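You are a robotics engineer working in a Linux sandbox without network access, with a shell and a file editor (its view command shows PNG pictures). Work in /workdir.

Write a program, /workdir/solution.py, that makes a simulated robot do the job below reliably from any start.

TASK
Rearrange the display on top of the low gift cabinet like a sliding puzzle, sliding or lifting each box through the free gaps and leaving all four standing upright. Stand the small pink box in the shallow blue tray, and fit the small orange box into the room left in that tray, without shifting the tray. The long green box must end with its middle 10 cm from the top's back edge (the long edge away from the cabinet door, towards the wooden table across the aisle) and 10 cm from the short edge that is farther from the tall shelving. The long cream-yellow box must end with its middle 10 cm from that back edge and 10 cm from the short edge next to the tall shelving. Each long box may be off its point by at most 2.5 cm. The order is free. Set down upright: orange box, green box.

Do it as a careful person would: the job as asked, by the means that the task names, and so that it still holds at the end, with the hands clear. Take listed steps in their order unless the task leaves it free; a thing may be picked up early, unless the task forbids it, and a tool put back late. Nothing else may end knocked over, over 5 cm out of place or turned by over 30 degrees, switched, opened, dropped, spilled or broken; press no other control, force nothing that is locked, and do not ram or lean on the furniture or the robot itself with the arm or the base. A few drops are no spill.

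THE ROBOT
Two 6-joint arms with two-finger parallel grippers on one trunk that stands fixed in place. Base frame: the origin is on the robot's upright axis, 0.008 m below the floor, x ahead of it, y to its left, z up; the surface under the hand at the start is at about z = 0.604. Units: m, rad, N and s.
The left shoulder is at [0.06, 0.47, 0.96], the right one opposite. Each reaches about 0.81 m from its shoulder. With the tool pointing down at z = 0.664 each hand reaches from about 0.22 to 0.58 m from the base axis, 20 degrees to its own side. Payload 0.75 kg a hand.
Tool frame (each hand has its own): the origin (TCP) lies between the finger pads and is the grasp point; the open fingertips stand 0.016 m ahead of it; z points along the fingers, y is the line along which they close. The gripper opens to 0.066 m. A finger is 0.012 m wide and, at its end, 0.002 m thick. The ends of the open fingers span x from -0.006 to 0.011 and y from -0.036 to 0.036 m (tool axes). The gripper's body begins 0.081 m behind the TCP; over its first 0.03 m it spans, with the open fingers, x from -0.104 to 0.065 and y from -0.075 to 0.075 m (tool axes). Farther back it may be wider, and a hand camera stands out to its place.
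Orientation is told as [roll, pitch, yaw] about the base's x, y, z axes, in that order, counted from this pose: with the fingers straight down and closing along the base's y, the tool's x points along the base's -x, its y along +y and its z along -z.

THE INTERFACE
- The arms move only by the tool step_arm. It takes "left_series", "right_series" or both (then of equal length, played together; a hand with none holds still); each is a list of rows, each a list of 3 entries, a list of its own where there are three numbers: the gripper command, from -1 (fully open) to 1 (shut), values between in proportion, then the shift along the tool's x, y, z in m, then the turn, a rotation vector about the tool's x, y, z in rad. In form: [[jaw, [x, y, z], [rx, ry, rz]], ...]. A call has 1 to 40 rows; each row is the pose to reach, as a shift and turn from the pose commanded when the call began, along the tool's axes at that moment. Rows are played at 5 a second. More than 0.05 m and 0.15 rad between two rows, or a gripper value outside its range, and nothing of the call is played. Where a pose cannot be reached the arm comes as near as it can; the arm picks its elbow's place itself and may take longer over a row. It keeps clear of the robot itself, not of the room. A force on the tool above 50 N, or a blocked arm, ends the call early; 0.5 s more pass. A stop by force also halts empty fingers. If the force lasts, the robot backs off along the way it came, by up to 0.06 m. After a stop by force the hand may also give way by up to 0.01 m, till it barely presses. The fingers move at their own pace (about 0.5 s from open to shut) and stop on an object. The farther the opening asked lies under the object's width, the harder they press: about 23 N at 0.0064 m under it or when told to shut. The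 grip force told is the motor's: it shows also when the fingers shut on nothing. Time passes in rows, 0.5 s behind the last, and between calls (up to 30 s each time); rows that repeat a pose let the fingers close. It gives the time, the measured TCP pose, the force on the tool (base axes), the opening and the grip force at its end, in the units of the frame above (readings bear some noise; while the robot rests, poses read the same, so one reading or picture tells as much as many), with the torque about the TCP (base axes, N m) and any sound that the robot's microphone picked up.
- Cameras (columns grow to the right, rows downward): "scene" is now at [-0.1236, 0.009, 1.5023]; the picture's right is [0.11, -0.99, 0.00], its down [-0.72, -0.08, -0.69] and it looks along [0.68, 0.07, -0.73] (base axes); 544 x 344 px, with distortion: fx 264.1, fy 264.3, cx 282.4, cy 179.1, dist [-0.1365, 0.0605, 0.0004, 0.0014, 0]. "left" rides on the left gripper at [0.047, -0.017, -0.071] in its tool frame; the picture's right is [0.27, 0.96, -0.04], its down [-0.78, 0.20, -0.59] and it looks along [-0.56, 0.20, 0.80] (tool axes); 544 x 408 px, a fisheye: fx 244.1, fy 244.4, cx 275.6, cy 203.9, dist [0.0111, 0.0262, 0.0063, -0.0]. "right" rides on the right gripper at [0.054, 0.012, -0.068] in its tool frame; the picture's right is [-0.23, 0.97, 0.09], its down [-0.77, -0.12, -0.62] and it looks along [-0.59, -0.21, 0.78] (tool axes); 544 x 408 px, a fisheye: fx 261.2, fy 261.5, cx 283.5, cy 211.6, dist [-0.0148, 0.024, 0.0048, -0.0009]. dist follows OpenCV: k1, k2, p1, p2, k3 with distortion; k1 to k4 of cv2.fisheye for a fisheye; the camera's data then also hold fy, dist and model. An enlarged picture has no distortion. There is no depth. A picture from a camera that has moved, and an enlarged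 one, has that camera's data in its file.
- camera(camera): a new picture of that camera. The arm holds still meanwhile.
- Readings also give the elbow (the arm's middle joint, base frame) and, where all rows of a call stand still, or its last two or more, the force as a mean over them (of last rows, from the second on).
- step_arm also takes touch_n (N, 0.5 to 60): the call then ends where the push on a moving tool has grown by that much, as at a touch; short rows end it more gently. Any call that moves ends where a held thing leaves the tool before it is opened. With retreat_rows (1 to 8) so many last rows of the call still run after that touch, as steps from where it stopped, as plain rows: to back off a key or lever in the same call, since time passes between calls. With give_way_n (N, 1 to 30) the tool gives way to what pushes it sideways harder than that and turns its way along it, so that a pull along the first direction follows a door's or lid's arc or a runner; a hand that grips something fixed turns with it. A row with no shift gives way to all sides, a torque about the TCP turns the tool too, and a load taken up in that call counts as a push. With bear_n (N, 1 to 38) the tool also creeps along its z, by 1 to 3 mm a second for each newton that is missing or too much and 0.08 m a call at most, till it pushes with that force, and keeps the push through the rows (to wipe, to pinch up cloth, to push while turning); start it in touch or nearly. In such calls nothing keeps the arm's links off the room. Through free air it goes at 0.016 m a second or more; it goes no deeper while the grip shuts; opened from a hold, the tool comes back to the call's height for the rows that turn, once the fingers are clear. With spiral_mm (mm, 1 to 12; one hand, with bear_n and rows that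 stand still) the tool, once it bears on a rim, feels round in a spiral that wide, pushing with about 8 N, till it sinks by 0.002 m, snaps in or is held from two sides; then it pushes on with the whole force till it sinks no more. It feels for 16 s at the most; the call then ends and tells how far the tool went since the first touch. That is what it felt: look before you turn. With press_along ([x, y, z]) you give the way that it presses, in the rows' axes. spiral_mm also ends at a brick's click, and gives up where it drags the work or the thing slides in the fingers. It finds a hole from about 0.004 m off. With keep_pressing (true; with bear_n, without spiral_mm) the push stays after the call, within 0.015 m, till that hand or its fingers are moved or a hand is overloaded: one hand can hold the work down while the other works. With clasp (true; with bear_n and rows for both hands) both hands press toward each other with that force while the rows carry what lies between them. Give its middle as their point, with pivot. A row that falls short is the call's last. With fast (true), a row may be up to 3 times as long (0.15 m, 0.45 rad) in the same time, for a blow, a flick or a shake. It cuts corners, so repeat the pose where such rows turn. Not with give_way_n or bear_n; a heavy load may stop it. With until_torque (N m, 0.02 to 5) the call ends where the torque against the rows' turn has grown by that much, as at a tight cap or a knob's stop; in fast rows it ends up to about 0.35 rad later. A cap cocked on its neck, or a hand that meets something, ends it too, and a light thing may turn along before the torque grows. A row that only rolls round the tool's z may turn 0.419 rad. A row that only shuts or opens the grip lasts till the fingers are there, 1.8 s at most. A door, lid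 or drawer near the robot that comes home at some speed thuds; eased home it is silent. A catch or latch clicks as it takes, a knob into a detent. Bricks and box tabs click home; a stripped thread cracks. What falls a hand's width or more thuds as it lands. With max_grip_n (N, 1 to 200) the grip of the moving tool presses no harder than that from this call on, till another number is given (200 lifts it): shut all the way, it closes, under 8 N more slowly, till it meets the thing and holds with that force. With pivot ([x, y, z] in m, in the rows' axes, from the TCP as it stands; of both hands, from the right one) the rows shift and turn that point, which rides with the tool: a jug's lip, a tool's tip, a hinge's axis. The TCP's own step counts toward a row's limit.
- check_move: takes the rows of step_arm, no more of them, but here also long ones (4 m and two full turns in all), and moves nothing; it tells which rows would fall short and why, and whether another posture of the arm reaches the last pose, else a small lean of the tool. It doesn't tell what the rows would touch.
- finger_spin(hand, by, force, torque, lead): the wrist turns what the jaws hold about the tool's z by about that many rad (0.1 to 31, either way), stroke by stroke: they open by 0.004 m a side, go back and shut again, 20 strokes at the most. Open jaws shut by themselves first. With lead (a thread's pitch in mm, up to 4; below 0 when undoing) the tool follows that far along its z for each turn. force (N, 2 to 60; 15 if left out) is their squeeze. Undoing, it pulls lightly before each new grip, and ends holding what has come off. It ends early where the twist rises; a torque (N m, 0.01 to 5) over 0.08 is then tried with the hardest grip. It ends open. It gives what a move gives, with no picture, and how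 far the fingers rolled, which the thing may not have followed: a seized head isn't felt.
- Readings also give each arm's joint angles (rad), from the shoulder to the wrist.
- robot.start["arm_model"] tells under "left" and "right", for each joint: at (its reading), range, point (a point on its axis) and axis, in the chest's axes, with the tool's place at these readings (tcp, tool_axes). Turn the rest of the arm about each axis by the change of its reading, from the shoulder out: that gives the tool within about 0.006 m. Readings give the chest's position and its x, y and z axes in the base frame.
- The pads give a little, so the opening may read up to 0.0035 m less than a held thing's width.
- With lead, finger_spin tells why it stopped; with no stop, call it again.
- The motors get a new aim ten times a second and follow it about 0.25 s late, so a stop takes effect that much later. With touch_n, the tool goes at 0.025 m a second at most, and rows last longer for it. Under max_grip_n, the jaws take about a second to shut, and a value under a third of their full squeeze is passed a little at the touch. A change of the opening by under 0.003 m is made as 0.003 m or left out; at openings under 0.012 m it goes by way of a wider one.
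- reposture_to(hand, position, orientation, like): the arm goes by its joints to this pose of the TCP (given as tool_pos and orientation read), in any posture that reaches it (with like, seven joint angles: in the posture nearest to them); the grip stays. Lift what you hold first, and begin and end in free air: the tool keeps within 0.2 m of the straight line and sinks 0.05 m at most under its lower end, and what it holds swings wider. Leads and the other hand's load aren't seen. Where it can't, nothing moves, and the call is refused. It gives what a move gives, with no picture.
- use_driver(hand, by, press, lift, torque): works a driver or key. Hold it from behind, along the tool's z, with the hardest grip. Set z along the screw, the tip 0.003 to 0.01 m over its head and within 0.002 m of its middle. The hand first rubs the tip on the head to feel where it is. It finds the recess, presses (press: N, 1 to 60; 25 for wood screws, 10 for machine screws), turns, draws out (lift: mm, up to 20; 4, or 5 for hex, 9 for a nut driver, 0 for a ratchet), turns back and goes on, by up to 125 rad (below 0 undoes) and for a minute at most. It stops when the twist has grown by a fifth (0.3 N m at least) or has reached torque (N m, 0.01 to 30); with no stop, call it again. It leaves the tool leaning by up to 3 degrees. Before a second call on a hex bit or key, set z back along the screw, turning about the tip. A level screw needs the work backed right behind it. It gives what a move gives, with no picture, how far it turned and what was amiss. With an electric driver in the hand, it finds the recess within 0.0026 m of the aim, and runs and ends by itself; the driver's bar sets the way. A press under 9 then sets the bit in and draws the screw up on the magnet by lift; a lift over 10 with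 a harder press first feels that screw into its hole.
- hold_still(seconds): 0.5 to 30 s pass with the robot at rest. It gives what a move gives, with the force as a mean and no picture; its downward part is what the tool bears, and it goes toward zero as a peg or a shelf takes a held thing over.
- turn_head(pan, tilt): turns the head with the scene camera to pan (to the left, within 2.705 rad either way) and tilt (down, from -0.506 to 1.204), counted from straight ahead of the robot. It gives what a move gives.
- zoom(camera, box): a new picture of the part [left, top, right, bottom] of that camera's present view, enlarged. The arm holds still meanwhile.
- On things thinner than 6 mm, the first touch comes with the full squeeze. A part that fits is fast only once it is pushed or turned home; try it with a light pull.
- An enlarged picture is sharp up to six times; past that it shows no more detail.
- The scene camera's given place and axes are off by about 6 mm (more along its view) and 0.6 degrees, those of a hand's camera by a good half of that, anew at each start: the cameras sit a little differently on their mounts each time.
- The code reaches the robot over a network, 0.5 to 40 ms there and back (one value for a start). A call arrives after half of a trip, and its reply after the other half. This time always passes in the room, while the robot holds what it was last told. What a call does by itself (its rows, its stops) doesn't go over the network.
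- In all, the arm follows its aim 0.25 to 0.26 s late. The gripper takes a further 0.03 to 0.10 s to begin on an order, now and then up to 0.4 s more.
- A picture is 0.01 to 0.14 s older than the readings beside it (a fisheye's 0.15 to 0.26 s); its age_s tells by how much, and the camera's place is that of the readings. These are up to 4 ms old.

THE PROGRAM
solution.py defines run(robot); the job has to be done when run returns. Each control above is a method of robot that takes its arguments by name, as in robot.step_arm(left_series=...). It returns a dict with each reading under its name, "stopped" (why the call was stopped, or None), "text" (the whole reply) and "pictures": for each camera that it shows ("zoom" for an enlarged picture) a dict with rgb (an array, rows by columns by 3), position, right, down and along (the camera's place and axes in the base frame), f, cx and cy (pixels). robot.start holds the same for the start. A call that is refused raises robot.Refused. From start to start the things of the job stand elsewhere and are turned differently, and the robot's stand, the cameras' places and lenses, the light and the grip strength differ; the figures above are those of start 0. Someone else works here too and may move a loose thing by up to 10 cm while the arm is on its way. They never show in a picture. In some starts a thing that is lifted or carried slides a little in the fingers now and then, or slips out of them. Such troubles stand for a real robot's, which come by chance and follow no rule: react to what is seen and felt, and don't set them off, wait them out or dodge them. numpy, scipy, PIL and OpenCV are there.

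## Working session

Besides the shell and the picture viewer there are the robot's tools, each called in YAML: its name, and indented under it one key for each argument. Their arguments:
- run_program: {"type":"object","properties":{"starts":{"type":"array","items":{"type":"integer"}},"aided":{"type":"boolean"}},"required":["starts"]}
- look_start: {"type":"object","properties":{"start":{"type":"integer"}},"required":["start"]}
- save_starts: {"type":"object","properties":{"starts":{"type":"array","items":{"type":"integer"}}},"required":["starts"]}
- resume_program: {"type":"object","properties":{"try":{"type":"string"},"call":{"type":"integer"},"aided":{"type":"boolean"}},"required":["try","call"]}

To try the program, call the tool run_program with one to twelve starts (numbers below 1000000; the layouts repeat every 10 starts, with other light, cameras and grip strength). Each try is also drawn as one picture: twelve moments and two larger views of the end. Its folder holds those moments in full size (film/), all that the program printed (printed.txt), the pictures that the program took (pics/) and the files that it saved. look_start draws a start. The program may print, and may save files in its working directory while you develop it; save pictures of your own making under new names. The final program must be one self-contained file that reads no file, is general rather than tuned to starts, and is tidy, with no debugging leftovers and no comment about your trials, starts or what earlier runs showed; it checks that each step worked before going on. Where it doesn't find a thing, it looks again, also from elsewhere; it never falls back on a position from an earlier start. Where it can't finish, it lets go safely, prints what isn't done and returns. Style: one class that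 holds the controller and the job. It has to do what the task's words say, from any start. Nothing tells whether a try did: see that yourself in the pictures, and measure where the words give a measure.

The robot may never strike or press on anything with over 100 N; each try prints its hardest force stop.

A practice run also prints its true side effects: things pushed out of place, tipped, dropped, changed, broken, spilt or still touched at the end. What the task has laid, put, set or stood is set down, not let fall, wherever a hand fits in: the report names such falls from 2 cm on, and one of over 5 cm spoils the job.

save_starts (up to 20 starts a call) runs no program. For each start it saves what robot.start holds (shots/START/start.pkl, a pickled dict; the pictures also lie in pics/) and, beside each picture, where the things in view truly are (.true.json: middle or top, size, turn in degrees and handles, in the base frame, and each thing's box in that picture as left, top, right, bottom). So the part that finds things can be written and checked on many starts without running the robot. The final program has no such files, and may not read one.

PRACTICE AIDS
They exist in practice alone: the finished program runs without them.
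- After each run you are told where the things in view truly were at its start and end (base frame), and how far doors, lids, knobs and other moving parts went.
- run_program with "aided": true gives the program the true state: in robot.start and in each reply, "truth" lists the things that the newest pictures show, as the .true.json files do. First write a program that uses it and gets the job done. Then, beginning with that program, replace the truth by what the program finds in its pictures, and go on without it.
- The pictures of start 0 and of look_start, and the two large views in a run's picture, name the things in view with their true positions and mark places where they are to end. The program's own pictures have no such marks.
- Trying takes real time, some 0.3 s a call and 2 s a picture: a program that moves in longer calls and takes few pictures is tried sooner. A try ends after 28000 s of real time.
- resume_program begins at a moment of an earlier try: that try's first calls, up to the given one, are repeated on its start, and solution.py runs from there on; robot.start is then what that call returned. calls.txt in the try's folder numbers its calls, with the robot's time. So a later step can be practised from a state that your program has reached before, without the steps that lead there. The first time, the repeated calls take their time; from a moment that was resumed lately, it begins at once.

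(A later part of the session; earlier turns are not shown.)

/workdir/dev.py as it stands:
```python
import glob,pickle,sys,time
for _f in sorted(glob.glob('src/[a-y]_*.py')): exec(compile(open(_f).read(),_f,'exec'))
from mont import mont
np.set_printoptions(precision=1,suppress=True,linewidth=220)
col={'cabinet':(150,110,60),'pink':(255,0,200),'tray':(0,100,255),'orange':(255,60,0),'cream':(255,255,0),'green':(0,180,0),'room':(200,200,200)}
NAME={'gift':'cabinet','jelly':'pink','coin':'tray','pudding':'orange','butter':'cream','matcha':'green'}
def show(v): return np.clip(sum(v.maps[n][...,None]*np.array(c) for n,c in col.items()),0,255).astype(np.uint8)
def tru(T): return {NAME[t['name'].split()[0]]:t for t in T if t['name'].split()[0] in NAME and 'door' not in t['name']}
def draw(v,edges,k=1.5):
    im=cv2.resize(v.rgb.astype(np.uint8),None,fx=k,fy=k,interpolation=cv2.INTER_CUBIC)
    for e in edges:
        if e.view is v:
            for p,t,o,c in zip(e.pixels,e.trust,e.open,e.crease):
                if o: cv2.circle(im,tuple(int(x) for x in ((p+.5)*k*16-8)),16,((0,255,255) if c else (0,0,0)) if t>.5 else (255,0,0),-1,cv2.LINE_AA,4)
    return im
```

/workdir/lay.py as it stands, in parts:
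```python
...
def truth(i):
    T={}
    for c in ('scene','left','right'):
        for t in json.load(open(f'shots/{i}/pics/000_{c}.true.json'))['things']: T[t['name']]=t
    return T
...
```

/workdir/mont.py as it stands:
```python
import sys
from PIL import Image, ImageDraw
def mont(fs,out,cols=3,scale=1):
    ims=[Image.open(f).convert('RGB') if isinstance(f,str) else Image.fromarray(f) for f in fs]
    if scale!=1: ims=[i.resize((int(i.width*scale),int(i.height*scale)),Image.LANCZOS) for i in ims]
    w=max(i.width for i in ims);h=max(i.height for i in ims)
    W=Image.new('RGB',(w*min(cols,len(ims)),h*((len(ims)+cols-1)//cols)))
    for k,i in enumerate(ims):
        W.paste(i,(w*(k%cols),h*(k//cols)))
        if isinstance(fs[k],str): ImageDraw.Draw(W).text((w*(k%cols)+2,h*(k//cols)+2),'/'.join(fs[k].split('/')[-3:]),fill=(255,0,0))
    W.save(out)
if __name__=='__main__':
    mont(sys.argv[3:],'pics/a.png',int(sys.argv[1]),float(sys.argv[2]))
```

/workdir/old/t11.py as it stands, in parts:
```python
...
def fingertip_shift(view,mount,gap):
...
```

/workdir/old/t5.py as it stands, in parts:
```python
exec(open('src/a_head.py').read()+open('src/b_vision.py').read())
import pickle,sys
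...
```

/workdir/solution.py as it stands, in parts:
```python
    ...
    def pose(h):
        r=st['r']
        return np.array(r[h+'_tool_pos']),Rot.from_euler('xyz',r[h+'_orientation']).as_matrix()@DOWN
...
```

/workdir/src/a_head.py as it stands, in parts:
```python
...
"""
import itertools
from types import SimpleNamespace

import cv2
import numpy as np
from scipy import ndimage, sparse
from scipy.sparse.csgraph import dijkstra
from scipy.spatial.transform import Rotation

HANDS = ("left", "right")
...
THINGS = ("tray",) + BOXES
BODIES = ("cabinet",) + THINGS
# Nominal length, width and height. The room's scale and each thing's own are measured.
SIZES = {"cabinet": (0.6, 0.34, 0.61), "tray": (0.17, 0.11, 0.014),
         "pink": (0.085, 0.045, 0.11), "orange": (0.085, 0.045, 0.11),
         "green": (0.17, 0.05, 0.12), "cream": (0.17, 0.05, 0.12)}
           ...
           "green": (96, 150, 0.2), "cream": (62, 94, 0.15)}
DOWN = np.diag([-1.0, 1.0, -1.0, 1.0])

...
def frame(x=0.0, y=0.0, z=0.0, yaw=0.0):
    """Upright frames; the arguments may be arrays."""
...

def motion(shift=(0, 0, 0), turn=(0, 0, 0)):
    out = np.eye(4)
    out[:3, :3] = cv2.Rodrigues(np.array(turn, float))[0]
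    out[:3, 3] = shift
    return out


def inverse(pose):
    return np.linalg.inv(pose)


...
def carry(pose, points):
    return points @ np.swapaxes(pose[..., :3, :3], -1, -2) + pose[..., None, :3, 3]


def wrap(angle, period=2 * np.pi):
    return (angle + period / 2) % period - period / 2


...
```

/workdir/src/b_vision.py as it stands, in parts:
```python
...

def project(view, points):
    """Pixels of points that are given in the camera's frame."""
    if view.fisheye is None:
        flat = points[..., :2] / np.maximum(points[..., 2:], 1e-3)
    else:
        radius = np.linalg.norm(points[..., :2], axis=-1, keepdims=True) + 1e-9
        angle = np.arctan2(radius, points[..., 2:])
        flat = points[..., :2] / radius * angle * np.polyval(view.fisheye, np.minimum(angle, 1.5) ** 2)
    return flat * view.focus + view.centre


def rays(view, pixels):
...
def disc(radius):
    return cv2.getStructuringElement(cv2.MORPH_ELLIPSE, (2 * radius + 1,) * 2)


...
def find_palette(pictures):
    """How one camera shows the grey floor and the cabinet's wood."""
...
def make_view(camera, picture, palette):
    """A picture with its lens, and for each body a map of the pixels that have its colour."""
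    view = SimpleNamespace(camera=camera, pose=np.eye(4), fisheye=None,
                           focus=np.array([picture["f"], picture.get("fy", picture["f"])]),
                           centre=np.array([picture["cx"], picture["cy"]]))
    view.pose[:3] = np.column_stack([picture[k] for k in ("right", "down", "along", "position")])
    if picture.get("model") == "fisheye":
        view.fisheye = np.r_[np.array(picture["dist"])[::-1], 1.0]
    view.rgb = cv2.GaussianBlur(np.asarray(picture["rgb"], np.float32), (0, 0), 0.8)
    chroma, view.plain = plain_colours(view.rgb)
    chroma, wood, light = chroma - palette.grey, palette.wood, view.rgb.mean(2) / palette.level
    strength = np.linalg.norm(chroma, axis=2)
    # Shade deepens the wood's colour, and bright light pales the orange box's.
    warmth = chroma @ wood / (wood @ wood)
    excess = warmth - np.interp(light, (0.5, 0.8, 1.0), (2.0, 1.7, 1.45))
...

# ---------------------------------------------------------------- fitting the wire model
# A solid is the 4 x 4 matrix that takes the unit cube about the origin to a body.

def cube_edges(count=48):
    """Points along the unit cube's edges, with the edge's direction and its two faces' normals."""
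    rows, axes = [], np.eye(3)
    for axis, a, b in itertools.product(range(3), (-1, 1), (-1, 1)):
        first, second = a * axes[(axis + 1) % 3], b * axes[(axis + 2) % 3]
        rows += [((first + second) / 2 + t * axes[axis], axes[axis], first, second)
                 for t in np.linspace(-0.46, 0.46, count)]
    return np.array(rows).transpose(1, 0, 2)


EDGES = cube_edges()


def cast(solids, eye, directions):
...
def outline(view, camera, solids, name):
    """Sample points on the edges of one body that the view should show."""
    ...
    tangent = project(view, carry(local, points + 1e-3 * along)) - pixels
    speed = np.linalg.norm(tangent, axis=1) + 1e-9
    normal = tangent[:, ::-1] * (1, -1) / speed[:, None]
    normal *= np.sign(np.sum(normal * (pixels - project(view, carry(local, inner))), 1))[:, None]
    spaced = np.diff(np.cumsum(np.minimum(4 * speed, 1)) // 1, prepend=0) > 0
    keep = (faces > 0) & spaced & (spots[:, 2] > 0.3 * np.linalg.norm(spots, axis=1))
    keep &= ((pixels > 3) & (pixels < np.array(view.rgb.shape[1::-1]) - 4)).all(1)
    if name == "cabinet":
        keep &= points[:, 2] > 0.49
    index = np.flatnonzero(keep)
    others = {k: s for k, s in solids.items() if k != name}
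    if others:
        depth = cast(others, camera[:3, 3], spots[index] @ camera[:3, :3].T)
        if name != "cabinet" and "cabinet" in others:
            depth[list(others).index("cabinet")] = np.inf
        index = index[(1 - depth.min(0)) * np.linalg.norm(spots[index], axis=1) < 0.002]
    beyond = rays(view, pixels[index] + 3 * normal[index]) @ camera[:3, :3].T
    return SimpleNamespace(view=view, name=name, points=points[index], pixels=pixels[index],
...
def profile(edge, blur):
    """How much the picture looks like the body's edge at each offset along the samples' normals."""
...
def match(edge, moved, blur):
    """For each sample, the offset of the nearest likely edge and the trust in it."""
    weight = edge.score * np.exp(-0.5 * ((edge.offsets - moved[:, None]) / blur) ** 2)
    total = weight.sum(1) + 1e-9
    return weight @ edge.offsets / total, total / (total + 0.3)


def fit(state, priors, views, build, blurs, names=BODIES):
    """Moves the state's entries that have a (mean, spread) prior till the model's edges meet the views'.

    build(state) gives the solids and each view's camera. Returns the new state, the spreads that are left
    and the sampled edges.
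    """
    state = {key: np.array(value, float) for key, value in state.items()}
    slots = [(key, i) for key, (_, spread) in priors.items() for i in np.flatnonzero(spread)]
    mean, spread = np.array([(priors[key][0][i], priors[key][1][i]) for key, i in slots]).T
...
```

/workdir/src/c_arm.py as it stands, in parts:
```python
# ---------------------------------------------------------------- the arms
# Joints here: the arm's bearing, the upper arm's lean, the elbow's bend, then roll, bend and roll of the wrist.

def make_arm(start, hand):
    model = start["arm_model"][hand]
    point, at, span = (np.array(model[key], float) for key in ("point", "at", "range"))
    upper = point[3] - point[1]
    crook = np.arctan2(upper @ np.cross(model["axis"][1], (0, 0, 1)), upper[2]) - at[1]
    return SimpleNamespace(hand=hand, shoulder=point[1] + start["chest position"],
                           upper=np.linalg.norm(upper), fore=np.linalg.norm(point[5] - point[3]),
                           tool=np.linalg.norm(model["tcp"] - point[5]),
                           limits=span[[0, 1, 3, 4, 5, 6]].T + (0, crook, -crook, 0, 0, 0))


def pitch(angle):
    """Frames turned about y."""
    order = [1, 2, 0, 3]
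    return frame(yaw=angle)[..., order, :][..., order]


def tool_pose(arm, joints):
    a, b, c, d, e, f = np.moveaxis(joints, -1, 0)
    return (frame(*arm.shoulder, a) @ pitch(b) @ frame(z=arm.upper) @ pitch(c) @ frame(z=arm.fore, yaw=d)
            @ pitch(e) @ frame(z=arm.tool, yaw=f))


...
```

```bash
cd /workdir && python3 - <<'E'
import re
h=open('src/a_head.py').read()
h=h.replace("from scipy import ndimage, sparse\nfrom scipy.sparse.csgraph import dijkstra\n","from scipy import ndimage\n")
h=h.replace("(0.6, 0.34, 0.61)","(0.6, 0.32, 0.61)").replace("import itertools\n","import itertools\nfrom copy import deepcopy\n")
h=h.replace('''def motion(shift''','''def pitch(angle):
    """Frames turned about y."""
    order = [1, 2, 0, 3]
    return frame(yaw=angle)[..., order, :][..., order]


def motion(shift''')
h=h.replace('''def wrap(''','''def heading(pose):
    return np.arctan2(pose[1, 0], pose[0, 0])


def tilt(pose):
    return np.arccos(np.clip(pose[2, 2], -1, 1))


def apart(first, second):
    """The distance and the angle between poses."""
    cosine = (np.sum((first * second)[..., :3, :3], (-1, -2)) - 1) / 2
    return np.linalg.norm((first - second)[..., :3, 3], axis=-1), np.arccos(np.clip(cosine, -1, 1))


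def lattice(*axes):
    return np.array(list(itertools.product(*axes)), float)


def wrap(''')
open('src/a_head.py','w').write(h)
v=open('src/b_vision.py').read()
open('src/b_vision.py','w').write(v[:v.index('# ---------------------------------------------------------------- fitting')]+'''def fingertip_shift(view, mount, gap):
    """How far the fingertips lie from where the camera's given mount puts them, if they show clearly."""
    labels = cv2.connectedComponents(view.robot.astype(np.uint8))[1]
    dark, parts, sights = np.argwhere(labels)[:, ::-1], labels[labels > 0], []
    tips = lattice([0.008], [-gap / 2 - 0.0005, gap / 2 + 0.0005], [0.016])
    for side, tip in zip((-1, 1), tips):
        marks = tip + np.array([(0, 0, 0), (0.002, -0.001 * side, 0.001), (0, 0.008 * side, -0.03)])
        here, ahead, root = project(view, carry(inverse(mount), marks))
        near = np.linalg.norm(dark - here, axis=1) < 50
        finger = dark[near & (parts == parts[np.linalg.norm(dark - root, axis=1).argmin()])] if near.any() else []
        if len(finger) < 50:
            return None
        end = finger[np.argsort(finger @ (ahead - here))[-3:]].mean(0)
        if np.linalg.norm(end - here) > 45:
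            return None
        sights.append(mount[:3, :3] @ rays(view, end))
    lengths = np.linalg.lstsq(np.transpose(sights) * (-1, 1), tips[1] - tips[0], rcond=None)[0]
    shifts = mount[:3, 3] + lengths[:, None] * sights - tips
    return shifts.mean(0) if np.linalg.norm(shifts[1] - shifts[0]) < 0.0015 else None


''')
a=open('src/c_arm.py').read()
a=a[:a.index('def pitch')]+a[a.index('def tool_pose'):]
a=a[:a.index('def make_arm')]+'''def read_tool(reading, hand):
    turn = Rotation.from_euler("xyz", reading[hand + "_orientation"]).as_rotvec()
    return motion(reading[hand + "_tool_pos"], turn) @ DOWN


def make_arm(start, hand):
    model, tool = start["arm_model"][hand], read_tool(start, hand)
    point, at, span = (np.array(model[key], float) for key in ("point", "at", "range"))
    upper = point[3] - point[1]
    crook = np.arctan2(upper @ np.cross(model["axis"][1], (0, 0, 1)), upper[2]) - at[1]
    return SimpleNamespace(
        hand=hand, shoulder=point[1] + start["chest position"], upper=np.linalg.norm(upper),
        fore=np.linalg.norm(point[5] - point[3]), tool=np.linalg.norm(model["tcp"] - point[5]),
        limits=span[[0, 1, 3, 4, 5, 6]].T + (0, crook, -crook, 0, 0, 0),
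        rest=np.array([at[0], -0.15, 1.7, 0, 1.45, 0]), mount=inverse(tool) @ camera_pose(start["pictures"][hand]),
        command=tool, jaw=-1.0, leads=np.array(LEADS), tip_shifts=[])


'''+a[a.index('def tool_pose'):]+"\n\n"
a=a.replace('''of the wrist.

def read_tool''','''of the wrist.

# How far each joint's command has to lead it through its friction, going backward and forward; a first guess.
LEADS = ((-0.0035, -0.027, -0.007, -0.01, -0.004, -0.003), (0.002, 0.009, 0.006, 0.01, 0.004, 0.003))


def read_tool''')
open('src/c_arm.py','w').write(a)
v=open('src/b_vision.py').read()
v=v.replace('''def project(view''','''def camera_pose(picture):
    return np.vstack([np.column_stack([picture[k] for k in ("right", "down", "along", "position")]), (0, 0, 0, 1)])


def project(view''',1).replace("pose=np.eye(4), fisheye","pose=camera_pose(picture), fisheye").replace('''    view.pose[:3] = np.column_stack([picture[k] for k in ("right", "down", "along", "position")])\n''','')
open('src/b_vision.py','w').write(v)
E
cat > src/d_model.py <<'E'
# ---------------------------------------------------------------- the model of the scene
# A belief is a mean and a covariance over the entries below, which are given with their first spreads.
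# A body's entries are x, y, lift over the cabinet's top, yaw and two tilts; a held box's count from its grip.
# A solid is the 4 x 4 matrix that takes the unit cube about the origin to a body.

SPREADS = {"scale": [0.04], "floor": [0.007], "head": [0.006] * 3 + [0.009] * 3,
           **{name: [0.01, 0.01, 0, 0.15, 0, 0] for name in BODIES},
           **{name + " size": [0.012 * (name in THINGS)] * 3 for name in BODIES},
           **{hand + " joints": [0.018, 0.01, 0.013, 0.052, 0.025, 0.03] for hand in HANDS},
           **{hand + " mount": [0.004] * 3 + [0.006] * 3 for hand in HANDS},
           **{hand + " slack": [0.001] * 3 + [0.005] * 3 for hand in HANDS}}
SLOTS = {key: slice(end - len(spread), end)
         for (key, spread), end in zip(SPREADS.items(), itertools.accumulate(map(len, SPREADS.values())))}


def first_belief():
    spread = np.concatenate(list(SPREADS.values()))
    return SimpleNamespace(mean=np.zeros(len(spread)), cov=np.diag(spread ** 2), found=[], held=None)


def entry(belief, key):
    return belief.mean[SLOTS[key]]


def loosen(belief, key, spread):
    belief.cov[SLOTS[key], SLOTS[key]] += np.diag(np.square(spread))


def assume(belief, key, value, spread=None):
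    """Replaces all that was known of one entry."""
    belief.mean[SLOTS[key]] = value
    belief.cov[SLOTS[key]] = belief.cov[:, SLOTS[key]] = 0
    loosen(belief, key, SPREADS[key] if spread is None else spread)


def scale(belief):
    return 1 + entry(belief, "scale")[0]


def size(belief, name):
    return scale(belief) * (1 + entry(belief, name + " size")) * SIZES[name]


def top_height(belief):
    return FLOOR + entry(belief, "floor")[0] + size(belief, "cabinet")[2]


def sighted_tool(belief, arm, joints):
    """The tool's pose at these joint readings, as its camera tells it."""
    offset = entry(belief, arm.hand + " mount") + entry(belief, arm.hand + " slack")
    return tool_pose(arm, joints + entry(belief, arm.hand + " joints")) @ motion(offset[:3], offset[3:])


def foot(belief, name):
    """The frame in the middle of a thing's underside, or of the cabinet's top."""
    x, y, lift, yaw, *tilts = entry(belief, name)
    held = belief.held
    if held and held.name == name:
        return sighted_tool(belief, held.arm, held.joints) @ motion((x, y, lift), (*tilts, yaw)) @ held.grip
    return frame(x, y, top_height(belief) + lift, yaw) @ motion(turn=(*tilts, 0))


def solid(belief, name, pose=None):
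    shape = np.diag([*size(belief, name), 1])
    shape[2, 3] = shape[2, 2] / (-2 if name == "cabinet" else 2)
    return (foot(belief, name) if pose is None else pose) @ shape


def true_camera(belief, view):
    if view.camera in HANDS:
        return sighted_tool(belief, view.arm, view.joints) @ view.arm.mount
    return view.pose @ motion(*entry(belief, "head").reshape(2, 3))


E
python3 - <<'E'
v=open('/workdir/old/src1/b_vision.py').read()
s=v[v.index('def cube_edges'):v.index('def fit(')]
s=s.replace('''        keep &= points[:, 2] > 0.49
''','''        # The door stands out under the front edge, so that edge doesn't show.
        keep &= (points[:, 2] > 0.49) & (points[:, 1] > -0.49)
''')
s=s.replace('''EDGES = cube_edges()
''','''EDGES = cube_edges()
FILLING = lattice(np.linspace(-0.47, 0.47, 7), np.linspace(-0.45, 0.45, 4), (-0.45, 0.1, 0.48))
''')
s='# ---------------------------------------------------------------- fitting the model to pictures\n\n'+s+'''def fit(prior, views, blurs, names):
    """An iterated Kalman step that lays the bodies' edges on the views' edges; gives the belief and the edges."""
    def in_cameras(guess):
        backs = inverse(np.array([true_camera(guess, view) for view in views]))
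        return backs[:, None] @ np.array([solid(guess, name) for name in names])

    belief, probe = SimpleNamespace(**vars(prior)), SimpleNamespace(**vars(prior))
    variances, axes = np.linalg.eigh(prior.cov)
    root = (axes * np.sqrt(np.abs(variances)))[:, variances > 1e-12]
    drift, hessian, edges = np.zeros(root.shape[1]), np.eye(root.shape[1]), []
    for blur in blurs:
        solids, here, nudges = {name: solid(belief, name) for name in belief.found}, in_cameras(belief), []
        for column in root.T:
            probe.mean = belief.mean + 1e-3 * column
            nudges.append(1e3 * (in_cameras(probe) - here))
        nudges, edges, slopes = np.array(nudges), [], []
        for (v, view), (n, name) in itertools.product(enumerate(views), enumerate(names)):
            edge = outline(view, true_camera(belief, view), solids, name)
            if len(edge.points):
                profile(edge, blur)
                beside = project(view, carry(here[v, n], edge.points)[:, None] + 1e-5 * np.eye(3))
                gradient = 1e5 * np.einsum("sij,sj->si", beside - edge.pixels[:, None], edge.normal)
                slopes.append(np.einsum("si,psi->sp", gradient, carry(nudges[:, v, n], edge.points)))
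                edges.append(edge)
        if not edges:
            break
        slope, change = np.vstack(slopes), np.zeros(len(drift))
        for _ in range(8):
            for edge, part in zip(edges, slopes):
                edge.offset, edge.trust = match(edge, part @ change, blur)
            weighted = slope.T * np.concatenate([e.trust for e in edges]) / (4 + blur ** 2)
            hessian = weighted @ slope + np.eye(len(drift))
            change = np.linalg.solve(hessian, weighted @ np.concatenate([e.offset for e in edges]) - drift)
        drift = drift + change
        belief.mean = prior.mean + root @ drift
    belief.mean, belief.cov = belief.mean.copy(), root @ inverse(hessian) @ root.T
    return belief, edges


def support(edges, name=None, camera=None):
    """How many outline samples are in plain sight, and the share of them that lies on an edge."""
    trust = [e.trust[e.open & ~e.crease] for e in edges
             if name in (None, e.name) and camera in (None, e.view.camera)]
    trust = np.concatenate(trust + [np.zeros(0)])
    return len(trust), float(np.sum(trust > 0.5) / max(len(trust), 1))


def search(belief, views, name, places):
    """The upright pose at one of these places that suits the views best: its entries, samples and support."""
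    yaws = np.radians(np.arange(0, 180, 15))
    solids = solid(belief, name, frame(*places.T, top_height(belief), yaws[:, None]))
    score = 0
    for view in views:
        own = cv2.morphologyEx(view.maps[name], cv2.MORPH_CLOSE, disc(2 if name == "cabinet" else 9))
        gain = np.pad(cv2.blur(own - (1 - own) * (view.maps["room"] + view.maps["cabinet"]), (5, 5)), 1)
        spots = carry((inverse(true_camera(belief, view)) @ solids).astype(np.float32), np.float32(FILLING))
        pixels = np.clip(project(view, spots) + 1.5, 0, np.array(gain.shape[::-1]) - 1).astype(int)
        score = score + gain[pixels[..., 1], pixels[..., 0]].mean(-1)
    results = []
    for turn in np.argsort(-score.max(1))[:4]:
        guess = SimpleNamespace(mean=belief.mean.copy(), cov=0 * belief.cov, held=belief.held,
                                found=list(dict.fromkeys([*belief.found, name])))
        assume(guess, name, (*places[score[turn].argmax()], 0, yaws[turn], 0, 0))
        loosen(guess, name + " size", [0.03] * 3)
        guess, edges = fit(guess, views, (7, 4, 2, 2), [name])
        results.append((entry(guess, name), *support(edges)))
    return max(results, key=lambda result: result[1] * (result[2] - 0.4))


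'''
open('/workdir/src/e_fit.py','w').write(s)
h=open('/workdir/src/a_head.py').read()
h=h.replace("DOWN = np.diag","FLOOR = 0.008\nDOWN = np.diag")
open('/workdir/src/a_head.py','w').write(h)
E
cat > t1.py <<'E'
from dev import *
# cabinet search in the raw start pictures (arms in the way)
ims=[]
for st in range(60):
    S=pickle.load(open(f'shots/{st}/start.pkl','rb'))
    import lay; T=tru(lay.truth(st).values())
    p=S['pictures']['scene']; v=make_view('scene',p,find_palette([p])); b=first_belief()
    t=time.time(); e,n,s=search(b,[v],'cabinet',lattice(np.arange(.25,.85,.025),np.arange(-.8,.8,.025)))
    print(st,'%.2f'%(time.time()-t),(e[:2]-T['cabinet']['top'][:2])*1e3,'%.1f'%wrap(np.degrees(e[3])-T['cabinet']['yaw'],180),n,'%.2f'%s)
E
python3 t1.py
```

```text
0 0.13 [32.4 -3.6] 1.1 26 0.69
1 0.09 [  5.2 -11.3] 2.4 23 0.52
2 0.08 [ 10.2 -12.9] -6.0 23 0.65
3 0.08 [160.6 -49.3] -6.0 9 0.56
4 0.08 [43.5 17.8] 1.9 13 0.62
5 0.08 [  52.7 -117.1] 55.1 4 0.00
6 0.08 [ 46.3 -21.2] -16.4 12 0.50
7 0.08 [7.1 4.9] -1.3 21 0.71
8 0.08 [ 29.4 -31.9] 25.4 4 0.00
9 0.08 [44.7 -6.7] -3.7 27 0.78
10 0.08 [ 103.  -119.5] 41.0 2 0.00
11 0.08 [ 46.6 -11.8] 0.7 31 0.55
12 0.08 [6.9 4. ] -0.7 20 0.75
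13 0.08 [29.5 -6.8] -7.5 24 0.54
14 0.08 [3.9 1.7] 0.1 14 0.64
15 0.09 [  55.4 -137.9] 48.4 0 0.00
16 0.09 [17.1 70.6] -20.1 11 0.27
17 0.08 [-16.7   0. ] -1.1 22 0.68
18 0.09 [-3.2 -1.3] 0.5 26 0.58
19 0.08 [74.3  3.5] -2.5 22 0.73
20 0.08 [118.4 -12.2] 6.8 14 0.43
21 0.09 [-8.   3.8] 2.0 28 0.57
22 0.09 [-51.6  -9. ] -0.2 19 0.74
23 0.08 [ 32. -86.] 51.0 4 0.00
24 0.08 [27.8 19.3] -1.9 11 0.73
25 0.08 [29.4  0.2] -3.5 27 0.70
26 0.08 [146.4 170.8] -52.0 23 0.48
27 0.08 [ 8.5 15.1] -1.0 24 0.71
28 0.08 [-23.3  13.4] 0.6 29 0.59
29 0.08 [48.1  4. ] -4.1 24 0.83
30 0.09 [120.1 -33. ] 4.8 18 0.39
31 0.08 [-33.1  -3.3] 2.0 21 0.67
32 0.08 [ 6.7 -9.3] 0.4 29 0.76
33 0.08 [ 7.7 -4.8] -6.7 20 0.40
34 0.09 [21.4 18.2] -1.2 13 0.62
35 0.09 [  30.3 -159.2] 68.8 20 0.35
36 0.09 [ 45.6 -49.1] -8.3 18 0.67
37 0.08 [-10.6  -3.3] -0.6 23 0.78
38 0.09 [  9.6 -61.7] 21.9 5 0.00
39 0.08 [124.8  23.9] 2.8 17 0.71
40 0.08 [169.2  19.3] -0.5 11 0.55
41 0.08 [ 9.6 -5.4] 1.6 27 0.63
42 0.08 [29.4 -7.1] -3.9 19 0.74
43 0.08 [-7.2  4.6] -9.5 27 0.37
44 0.08 [64.  -2.2] 18.1 22 0.59
45 0.08 [ -45.5 -136. ] 72.1 17 0.59
46 0.08 [70.4 76.8] -12.6 4 0.25
47 0.08 [30.  15.7] 5.4 21 0.62
48 0.08 [-5.8  0.2] 0.2 21 0.48
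49 0.08 [23.7  9.8] -3.8 31 0.68
50 0.08 [-135.6  -94.1] -89.8 31 0.55
51 0.09 [-7.  15.3] 2.6 23 0.61
52 0.08 [ 25.  -10.6] -3.5 25 0.72
53 0.08 [  4.7 -45.4] -23.0 19 0.47
54 0.08 [-41.5  -2.4] 12.0 12 0.67
55 0.09 [  5.3 -32.5] 4.6 19 0.58
56 0.08 [ 72.6 134.2] -32.9 11 0.18
57 0.08 [-27.2   3.6] -0.8 21 0.76
58 0.08 [-3.   5.5] 0.4 24 0.46
59 0.09 [-25.4   3.4] -1.5 23 0.83
```

```bash
cd /workdir && python3 - <<'E'
s=open('src/e_fit.py').read()
s=s[:s.index('def search')]+'''def search(belief, views, name, places):
    """Seeks an upright body at these places; gives a belief with its best pose, and that pose's support."""
    yaws = np.radians(np.arange(0, 360 if name == "cabinet" else 180, 15))
    solids = solid(belief, name, frame(*places.T, top_height(belief), yaws[:, None]))
    score = 0
    for view in views:
        own = cv2.morphologyEx(sum(view.maps[n] for n in THINGS if name in (n, "cabinet")), cv2.MORPH_CLOSE, disc(9))
        if name == "cabinet":
            gain = 0.4 * own + (1 - own) * (view.maps["cabinet"] - view.maps["room"])
        else:
            gain = own - (1 - own) * (view.maps["cabinet"] + view.maps["room"])
        gain = np.pad(cv2.blur(gain, (5, 5)), 1)
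        pixels = project(view, carry(inverse(true_camera(belief, view)) @ solids, FILLING))
        pixels = np.clip(pixels + 1.5, 0, np.array(gain.shape[::-1]) - 1).astype(int)
        score = score + gain[pixels[..., 1], pixels[..., 0]].mean(-1)
    results = []
    for turn in np.argsort(-score.max(1))[:len(yaws) // 2]:
        guess = SimpleNamespace(mean=belief.mean.copy(), cov=0 * belief.cov, held=belief.held,
                                found=[n for n in BODIES if n in (name, *belief.found)])
        assume(guess, name, (*places[score[turn].argmax()], 0, yaws[turn], 0, 0))
        loosen(guess, "scale", [0.04 * (name == "cabinet")])
        guess, edges = fit(guess, views, (12, 7, 4, 2, 2), [name])
        results.append((guess, *support(edges)))
    guess, count, share = max(results, key=lambda result: result[1] * (result[2] - 0.4))
    guess.cov = belief.cov.copy()
    assume(guess, name, entry(guess, name))
    return guess, count, share


'''
open('src/e_fit.py','w').write(s)
s=open('src/d_model.py').read()
s=s.replace("[0.01, 0.01, 0, 0.15, 0, 0]","[0.03, 0.03, 0, 0.2, 0, 0]")
open('src/d_model.py','w').write(s)
E
cat >> dev.py <<'E'
def err(b,T,n):
    t=T[n]; f=foot(b,n); c=t['top'] if n=='cabinet' else np.array(t['centre'])-(0,0,t['size'][2]/2)
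    return np.r_[(f[:3,3]-c)*1e3,wrap(np.degrees(heading(f))-t['yaw'],180)]
E
cat > t1.py <<'E'
from dev import *
ims=[]
for st in range(10):
  L=pickle.load(open(f'runs/005_start{st}/log.pkl','rb')); T=tru(L[0]['truth'])
  P=[p for r in L for k,p in r['pictures'].items() if k in('scene','zoom')]
  pal=find_palette([P[0],P[3],P[4]])
  for i in (3,4):
    v=make_view('scene',P[i],pal); b=first_belief()
    t=time.time(); b,n,s=search(b,[v],'cabinet',lattice(np.arange(.25,.85,.025),np.arange(-.8,.8,.025)))
    print(st,'%.2f'%(time.time()-t),err(b,T,'cabinet'),n,'%.2f'%s)
  pl=carry(solid(b,'cabinet'),lattice(np.linspace(-.5,.5,61),np.linspace(-.55,.55,36),[.5]))[:,:2]
  for name in THINGS:
    b,n,s=search(b,[v],name,pl); print('   ',name,err(b,T,name),n,'%.2f'%s)
  b,ed=fit(b,[v],(7,4,2,1),b.found); print('   ','%.2f'%(time.time()-t),*[(n[:3],err(b,T,n),'%d %.2f'%support(ed,n)) for n in BODIES])
  ims.append(draw(v,ed,1.1))
mont(ims,'pics/a.png',3)
E
python3 t1.py | sed 's/array//g'
```

```text
0 0.35 [ 20.1  -1.  -12.1   0.1] 50 0.84
0 0.24 [14.2  0.1 -8.   0.5] 104 0.83
    tray [13.7  0.7 -8.5 -1. ] 40 0.80
    pink [11.3  1.7 -8.   0.4] 40 0.90
    orange [11.5 -1.1 -8.   0.9] 42 0.90
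    green [ 9.3  1.4 -8.5 -0.2] 44 0.75
    cream [13.2 -1.6 -8.5  0.5] 61 0.52
    1.06 ('cab', ([13. ,  0.4, -8.4,  0.5]), '80 1.00') ('tra', ([12.3,  0.3, -8.9,  0.4]), '33 0.97') ('pin', ([10.3,  0.8, -8.4,  1.1]), '42 0.88') ('ora', ([10.6, -0.8, -8.4,  0.8]), '42 0.88') ('gre', ([ 9.3,  0.9, -8.9,  0.3]), '46 0.76') ('cre', ([11.7, -1.7, -8.9,  0.7]), '62 0.48')
1 0.26 [-10.7 -10.6  -2.7   1.3] 55 0.71
1 0.23 [-13.3 -11.6  -1.3   1.1] 111 0.77
    tray [-12.1 -10.1  -0.8   1.2] 46 1.00
    pink [-11.3  -8.9  -0.8   1. ] 38 0.82
    orange [-9.5 -8.6 -0.8  1.4] 37 0.97
    green [-13.9  -9.6  -0.8   0.5] 68 0.84
    cream [ -8.3 -10.6  -0.8   1. ] 70 0.81
    1.16 ('cab', ([-9.8, -6.5, -0.3,  0.9]), '88 0.95') ('tra', ([-8.8, -5.6,  0.2,  0.3]), '46 0.98') ('pin', ([-8.7, -4.9,  0.2,  0.7]), '37 0.78') ('ora', ([-7.4, -4.8,  0.2,  1. ]), '36 0.89') ('gre', ([-9.8, -4.8,  0.2,  0.5]), '66 0.85') ('cre', ([-7. , -6.3,  0.2,  1.3]), '70 0.77')
2 0.26 [-9.8  0.3 -9.  -0.6] 50 0.84
2 0.22 [-15.6  -1.2  -5.3  -0.3] 105 0.86
    tray [-16.5  -1.6  -5.3  -0.2] 45 0.78
    pink [-10.3  -0.3  -5.3   0.2] 28 0.89
    orange [-10.6  -0.1  -5.3   0.6] 30 0.97
    green [-12.7  -4.5  -5.3   0. ] 61 0.89
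    cream [-11.6  -0.2  -5.3  -0.2] 56 0.75
    1.06 ('cab', ([-11.7,  -1.1,  -4.6,  -0.3]), '94 0.96') ('tra', ([-12.7,  -1.7,  -4.6,   0. ]), '34 1.00') ('pin', ([-7.2, -1.4, -4.6, -0.3]), '29 0.83') ('ora', ([-7.8, -0.4, -4.6,  0.1]), '31 0.87') ('gre', ([-9.4, -4.3, -4.6,  0.3]), '62 0.89') ('cre', ([-8.8, -0.4, -4.6,  0. ]), '56 0.77')
3 0.33 [ 0.1  0.7  0.4 -0.2] 42 0.71
3 0.22 [ 2.5  3.3 -2.9 -0.3] 95 0.77
    tray [ 2.5  3.5 -2.4  0.5] 35 0.80
    pink [ 3.2  2.9 -2.4  1.4] 36 0.86
    orange [ 2.7  4.5 -2.4  1.6] 36 1.00
    green [ 3.3  2.5 -2.9 -0.4] 53 1.00
    cream [ 2.6  3.9 -2.9  0.1] 52 0.85
    1.02 ('cab', ([ 3.7,  2.8, -4. , -0.2]), '71 0.97') ('tra', ([ 3.5,  2.5, -3.5, -0.3]), '28 0.96') ('pin', ([ 4. ,  1.9, -3.5,  0.4]), '34 0.85') ('ora', ([ 3.4,  3.1, -3.5,  0.3]), '35 0.97') ('gre', ([ 4.3,  2. , -4. ,  0. ]), '54 1.00') ('cre', ([ 2.7,  3. , -4. ,  0.3]), '52 0.73')
4 0.21 [71.6 -3.8 16.6 16. ] 25 0.64
4 0.21 [106.   29.4 -29.1   1.4] 18 0.56
    tray [ 39.8  16.  -29.1  -1.2] 42 0.50
    pink [ 47.7  13.9 -29.1  11.4] 38 0.74
    orange [ 40.3  15.6 -29.1   0.8] 39 0.77
    green [ 43.3  12.1 -29.1   1.1] 65 0.43
    cream [ 38.7  18.4 -29.1   4.1] 47 0.64
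    1.07 ('cab', ([108.1,  11.3,   1.9,   4.3]), '11 1.00') ('tra', ([25.1,  8.7,  1.9, -0.1]), '47 1.00') ('pin', ([27.6,  9.9,  1.9,  2.6]), '46 0.87') ('ora', ([27.5, 10.5,  1.9,  0.7]), '41 0.93') ('gre', ([26.6,  6.7,  1.9,  0.7]), '72 0.81') ('cre', ([25.7, 11.2,  1.9,  0.6]), '50 0.84')
5 0.24 [ 2.2  6.2 -5.5  0.6] 56 0.80
5 0.22 [ 0.9  7.6 -5.3  0.5] 109 0.77
    tray [ 2.2  8.2 -5.8  0.3] 47 1.00
    pink [ 0.1  6.8 -5.3 -2.8] 36 0.97
    orange [ 0.2  5.9 -5.3  0.3] 45 0.82
    green [-0.6  8.1 -5.8  0.9] 64 0.97
    cream [ 1.5  4.9 -5.8  1.3] 62 0.76
    1.02 ('cab', ([ 0.8,  7.4, -5.7,  0.5]), '96 0.89') ('tra', ([ 2.1,  7.8, -6.2,  0.3]), '47 1.00') ('pin', ([-0.3,  6.9, -5.7,  0.4]), '35 1.00') ('ora', ([ 0.3,  5.4, -5.7,  0.1]), '45 0.84') ('gre', ([-0.3,  7.9, -6.2,  0.8]), '62 0.97') ('cre', ([ 1.7,  4.4, -6.2,  0.5]), '61 0.74')
6 0.21 [125.7 152.3 -60.8 -89.3] 41 0.51
6 0.26 [110.9  13.1 -73.8  -0.3] 58 0.45
    tray [ 49.7 -50.4 -73.3  -1.1] 49 0.49
    pink [ 52.2 -40.  -74.3   7.8] 42 0.76
    orange [ 50.5 -57.7 -74.3 -51. ] 40 0.62
    green [ 41.3 -34.1 -73.8  -2.9] 69 0.48
    cream [ 52.9 -30.9 -73.8   0.1] 65 0.60
    1.05 ('cab', ([ 70.2, -45.1,   6.3,   0.9]), '40 0.60') ('tra', ([ 21.4, -10.2,   6.8,   0.1]), '60 1.00') ('pin', ([ 25.5, -14.7,   5.8,  -1. ]), '51 0.94') ('ora', ([ 19.6, -55.4,   5.8, -49.7]), '50 0.20') ('gre', ([  4.6,   0. ,   6.3, -21.1]), '83 0.24') ('cre', ([26.7, -9.4,  6.3,  0.2]), '82 0.90')
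7 0.21 [14.1  8.5  5.  -0.5] 46 0.72
7 0.22 [12.6  8.4  5.5 -0.4] 99 0.73
    tray [14.1  7.9  5.5 -0.4] 38 0.95
    pink [11.9  7.7  5.  -2.3] 39 0.79
    orange [10.9  6.2  5.   0.3] 39 0.87
    green [12.9 10.   5.  -0.1] 53 0.83
    cream [11.7  5.6  5.  -1.8] 61 0.77
    1.05 ('cab', ([11.8,  5.3,  4.4, -0.4]), '82 0.87') ('tra', ([13.1,  5.3,  4.4, -0.4]), '39 0.95') ('pin', ([10.6,  5.3,  3.9,  0.2]), '38 0.66') ('ora', ([10.6,  3.8,  3.9, -0.5]), '38 0.89') ('gre', ([12.1,  7.3,  3.9,  0.5]), '52 0.88') ('cre', ([11.3,  2.9,  3.9, -0.7]), '58 0.74')
8 0.24 [16.1  0.3 -2.   0.2] 45 0.78
8 0.21 [13.4  1.9 -1.6  0.3] 95 0.77
    tray [13.3  1.  -2.1 -1.6] 36 0.94
    pink [11.4  1.1 -1.6 -1.1] 38 0.84
    orange [10.6  0.8 -1.6 -1.6] 38 0.87
    green [11.9  2.7 -1.6  0.7] 58 1.00
    cream [11.2  1.8 -1.6  0.4] 55 0.84
    1.00 ('cab', ([10.9,  2. , -2.6,  0.3]), '73 0.97') ('tra', ([10.7,  1.2, -3.1, -0.3]), '37 1.00') ('pin', ([ 9.7,  1.9, -2.6, -0.4]), '36 0.75') ('ora', ([ 8.9,  0.8, -2.6, -1.4]), '38 0.87') ('gre', ([10.9,  3. , -2.6,  0.2]), '58 1.00') ('cre', ([ 9. ,  1.9, -2.6, -0.1]), '53 0.83')
9 0.22 [ 8.4 -5.3  1.9 -1.4] 51 0.88
9 0.31 [ 3.4 -6.6  4.7 -1.1] 103 0.93
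    tray [ 3.7 -7.4  5.2 -1.6] 46 0.83
    pink [ 3.1 -5.1  5.2 -0.3] 36 1.00
    orange [ 1.9 -4.3  5.2  0.9] 36 0.97
    green [ 4.3 -4.3  4.7 -0.9] 39 0.79
    cream [ 0.4 -7.8  4.7 -1.8] 71 0.86
    1.11 ('cab', ([ 3. , -7.4,  4.1, -1. ]), '96 1.00') ('tra', ([ 3.3, -8.1,  4.6, -1.2]), '38 1.00') ('pin', ([ 2.8, -5.9,  4.6, -0.3]), '36 0.97') ('ora', ([ 1.6, -5.8,  4.6, -0.9]), '35 0.83') ('gre', ([ 4.6, -4.9,  4.1, -0.9]), '40 0.78') ('cre', ([-0.2, -8. ,  4.1, -1. ]), '69 0.78')
```

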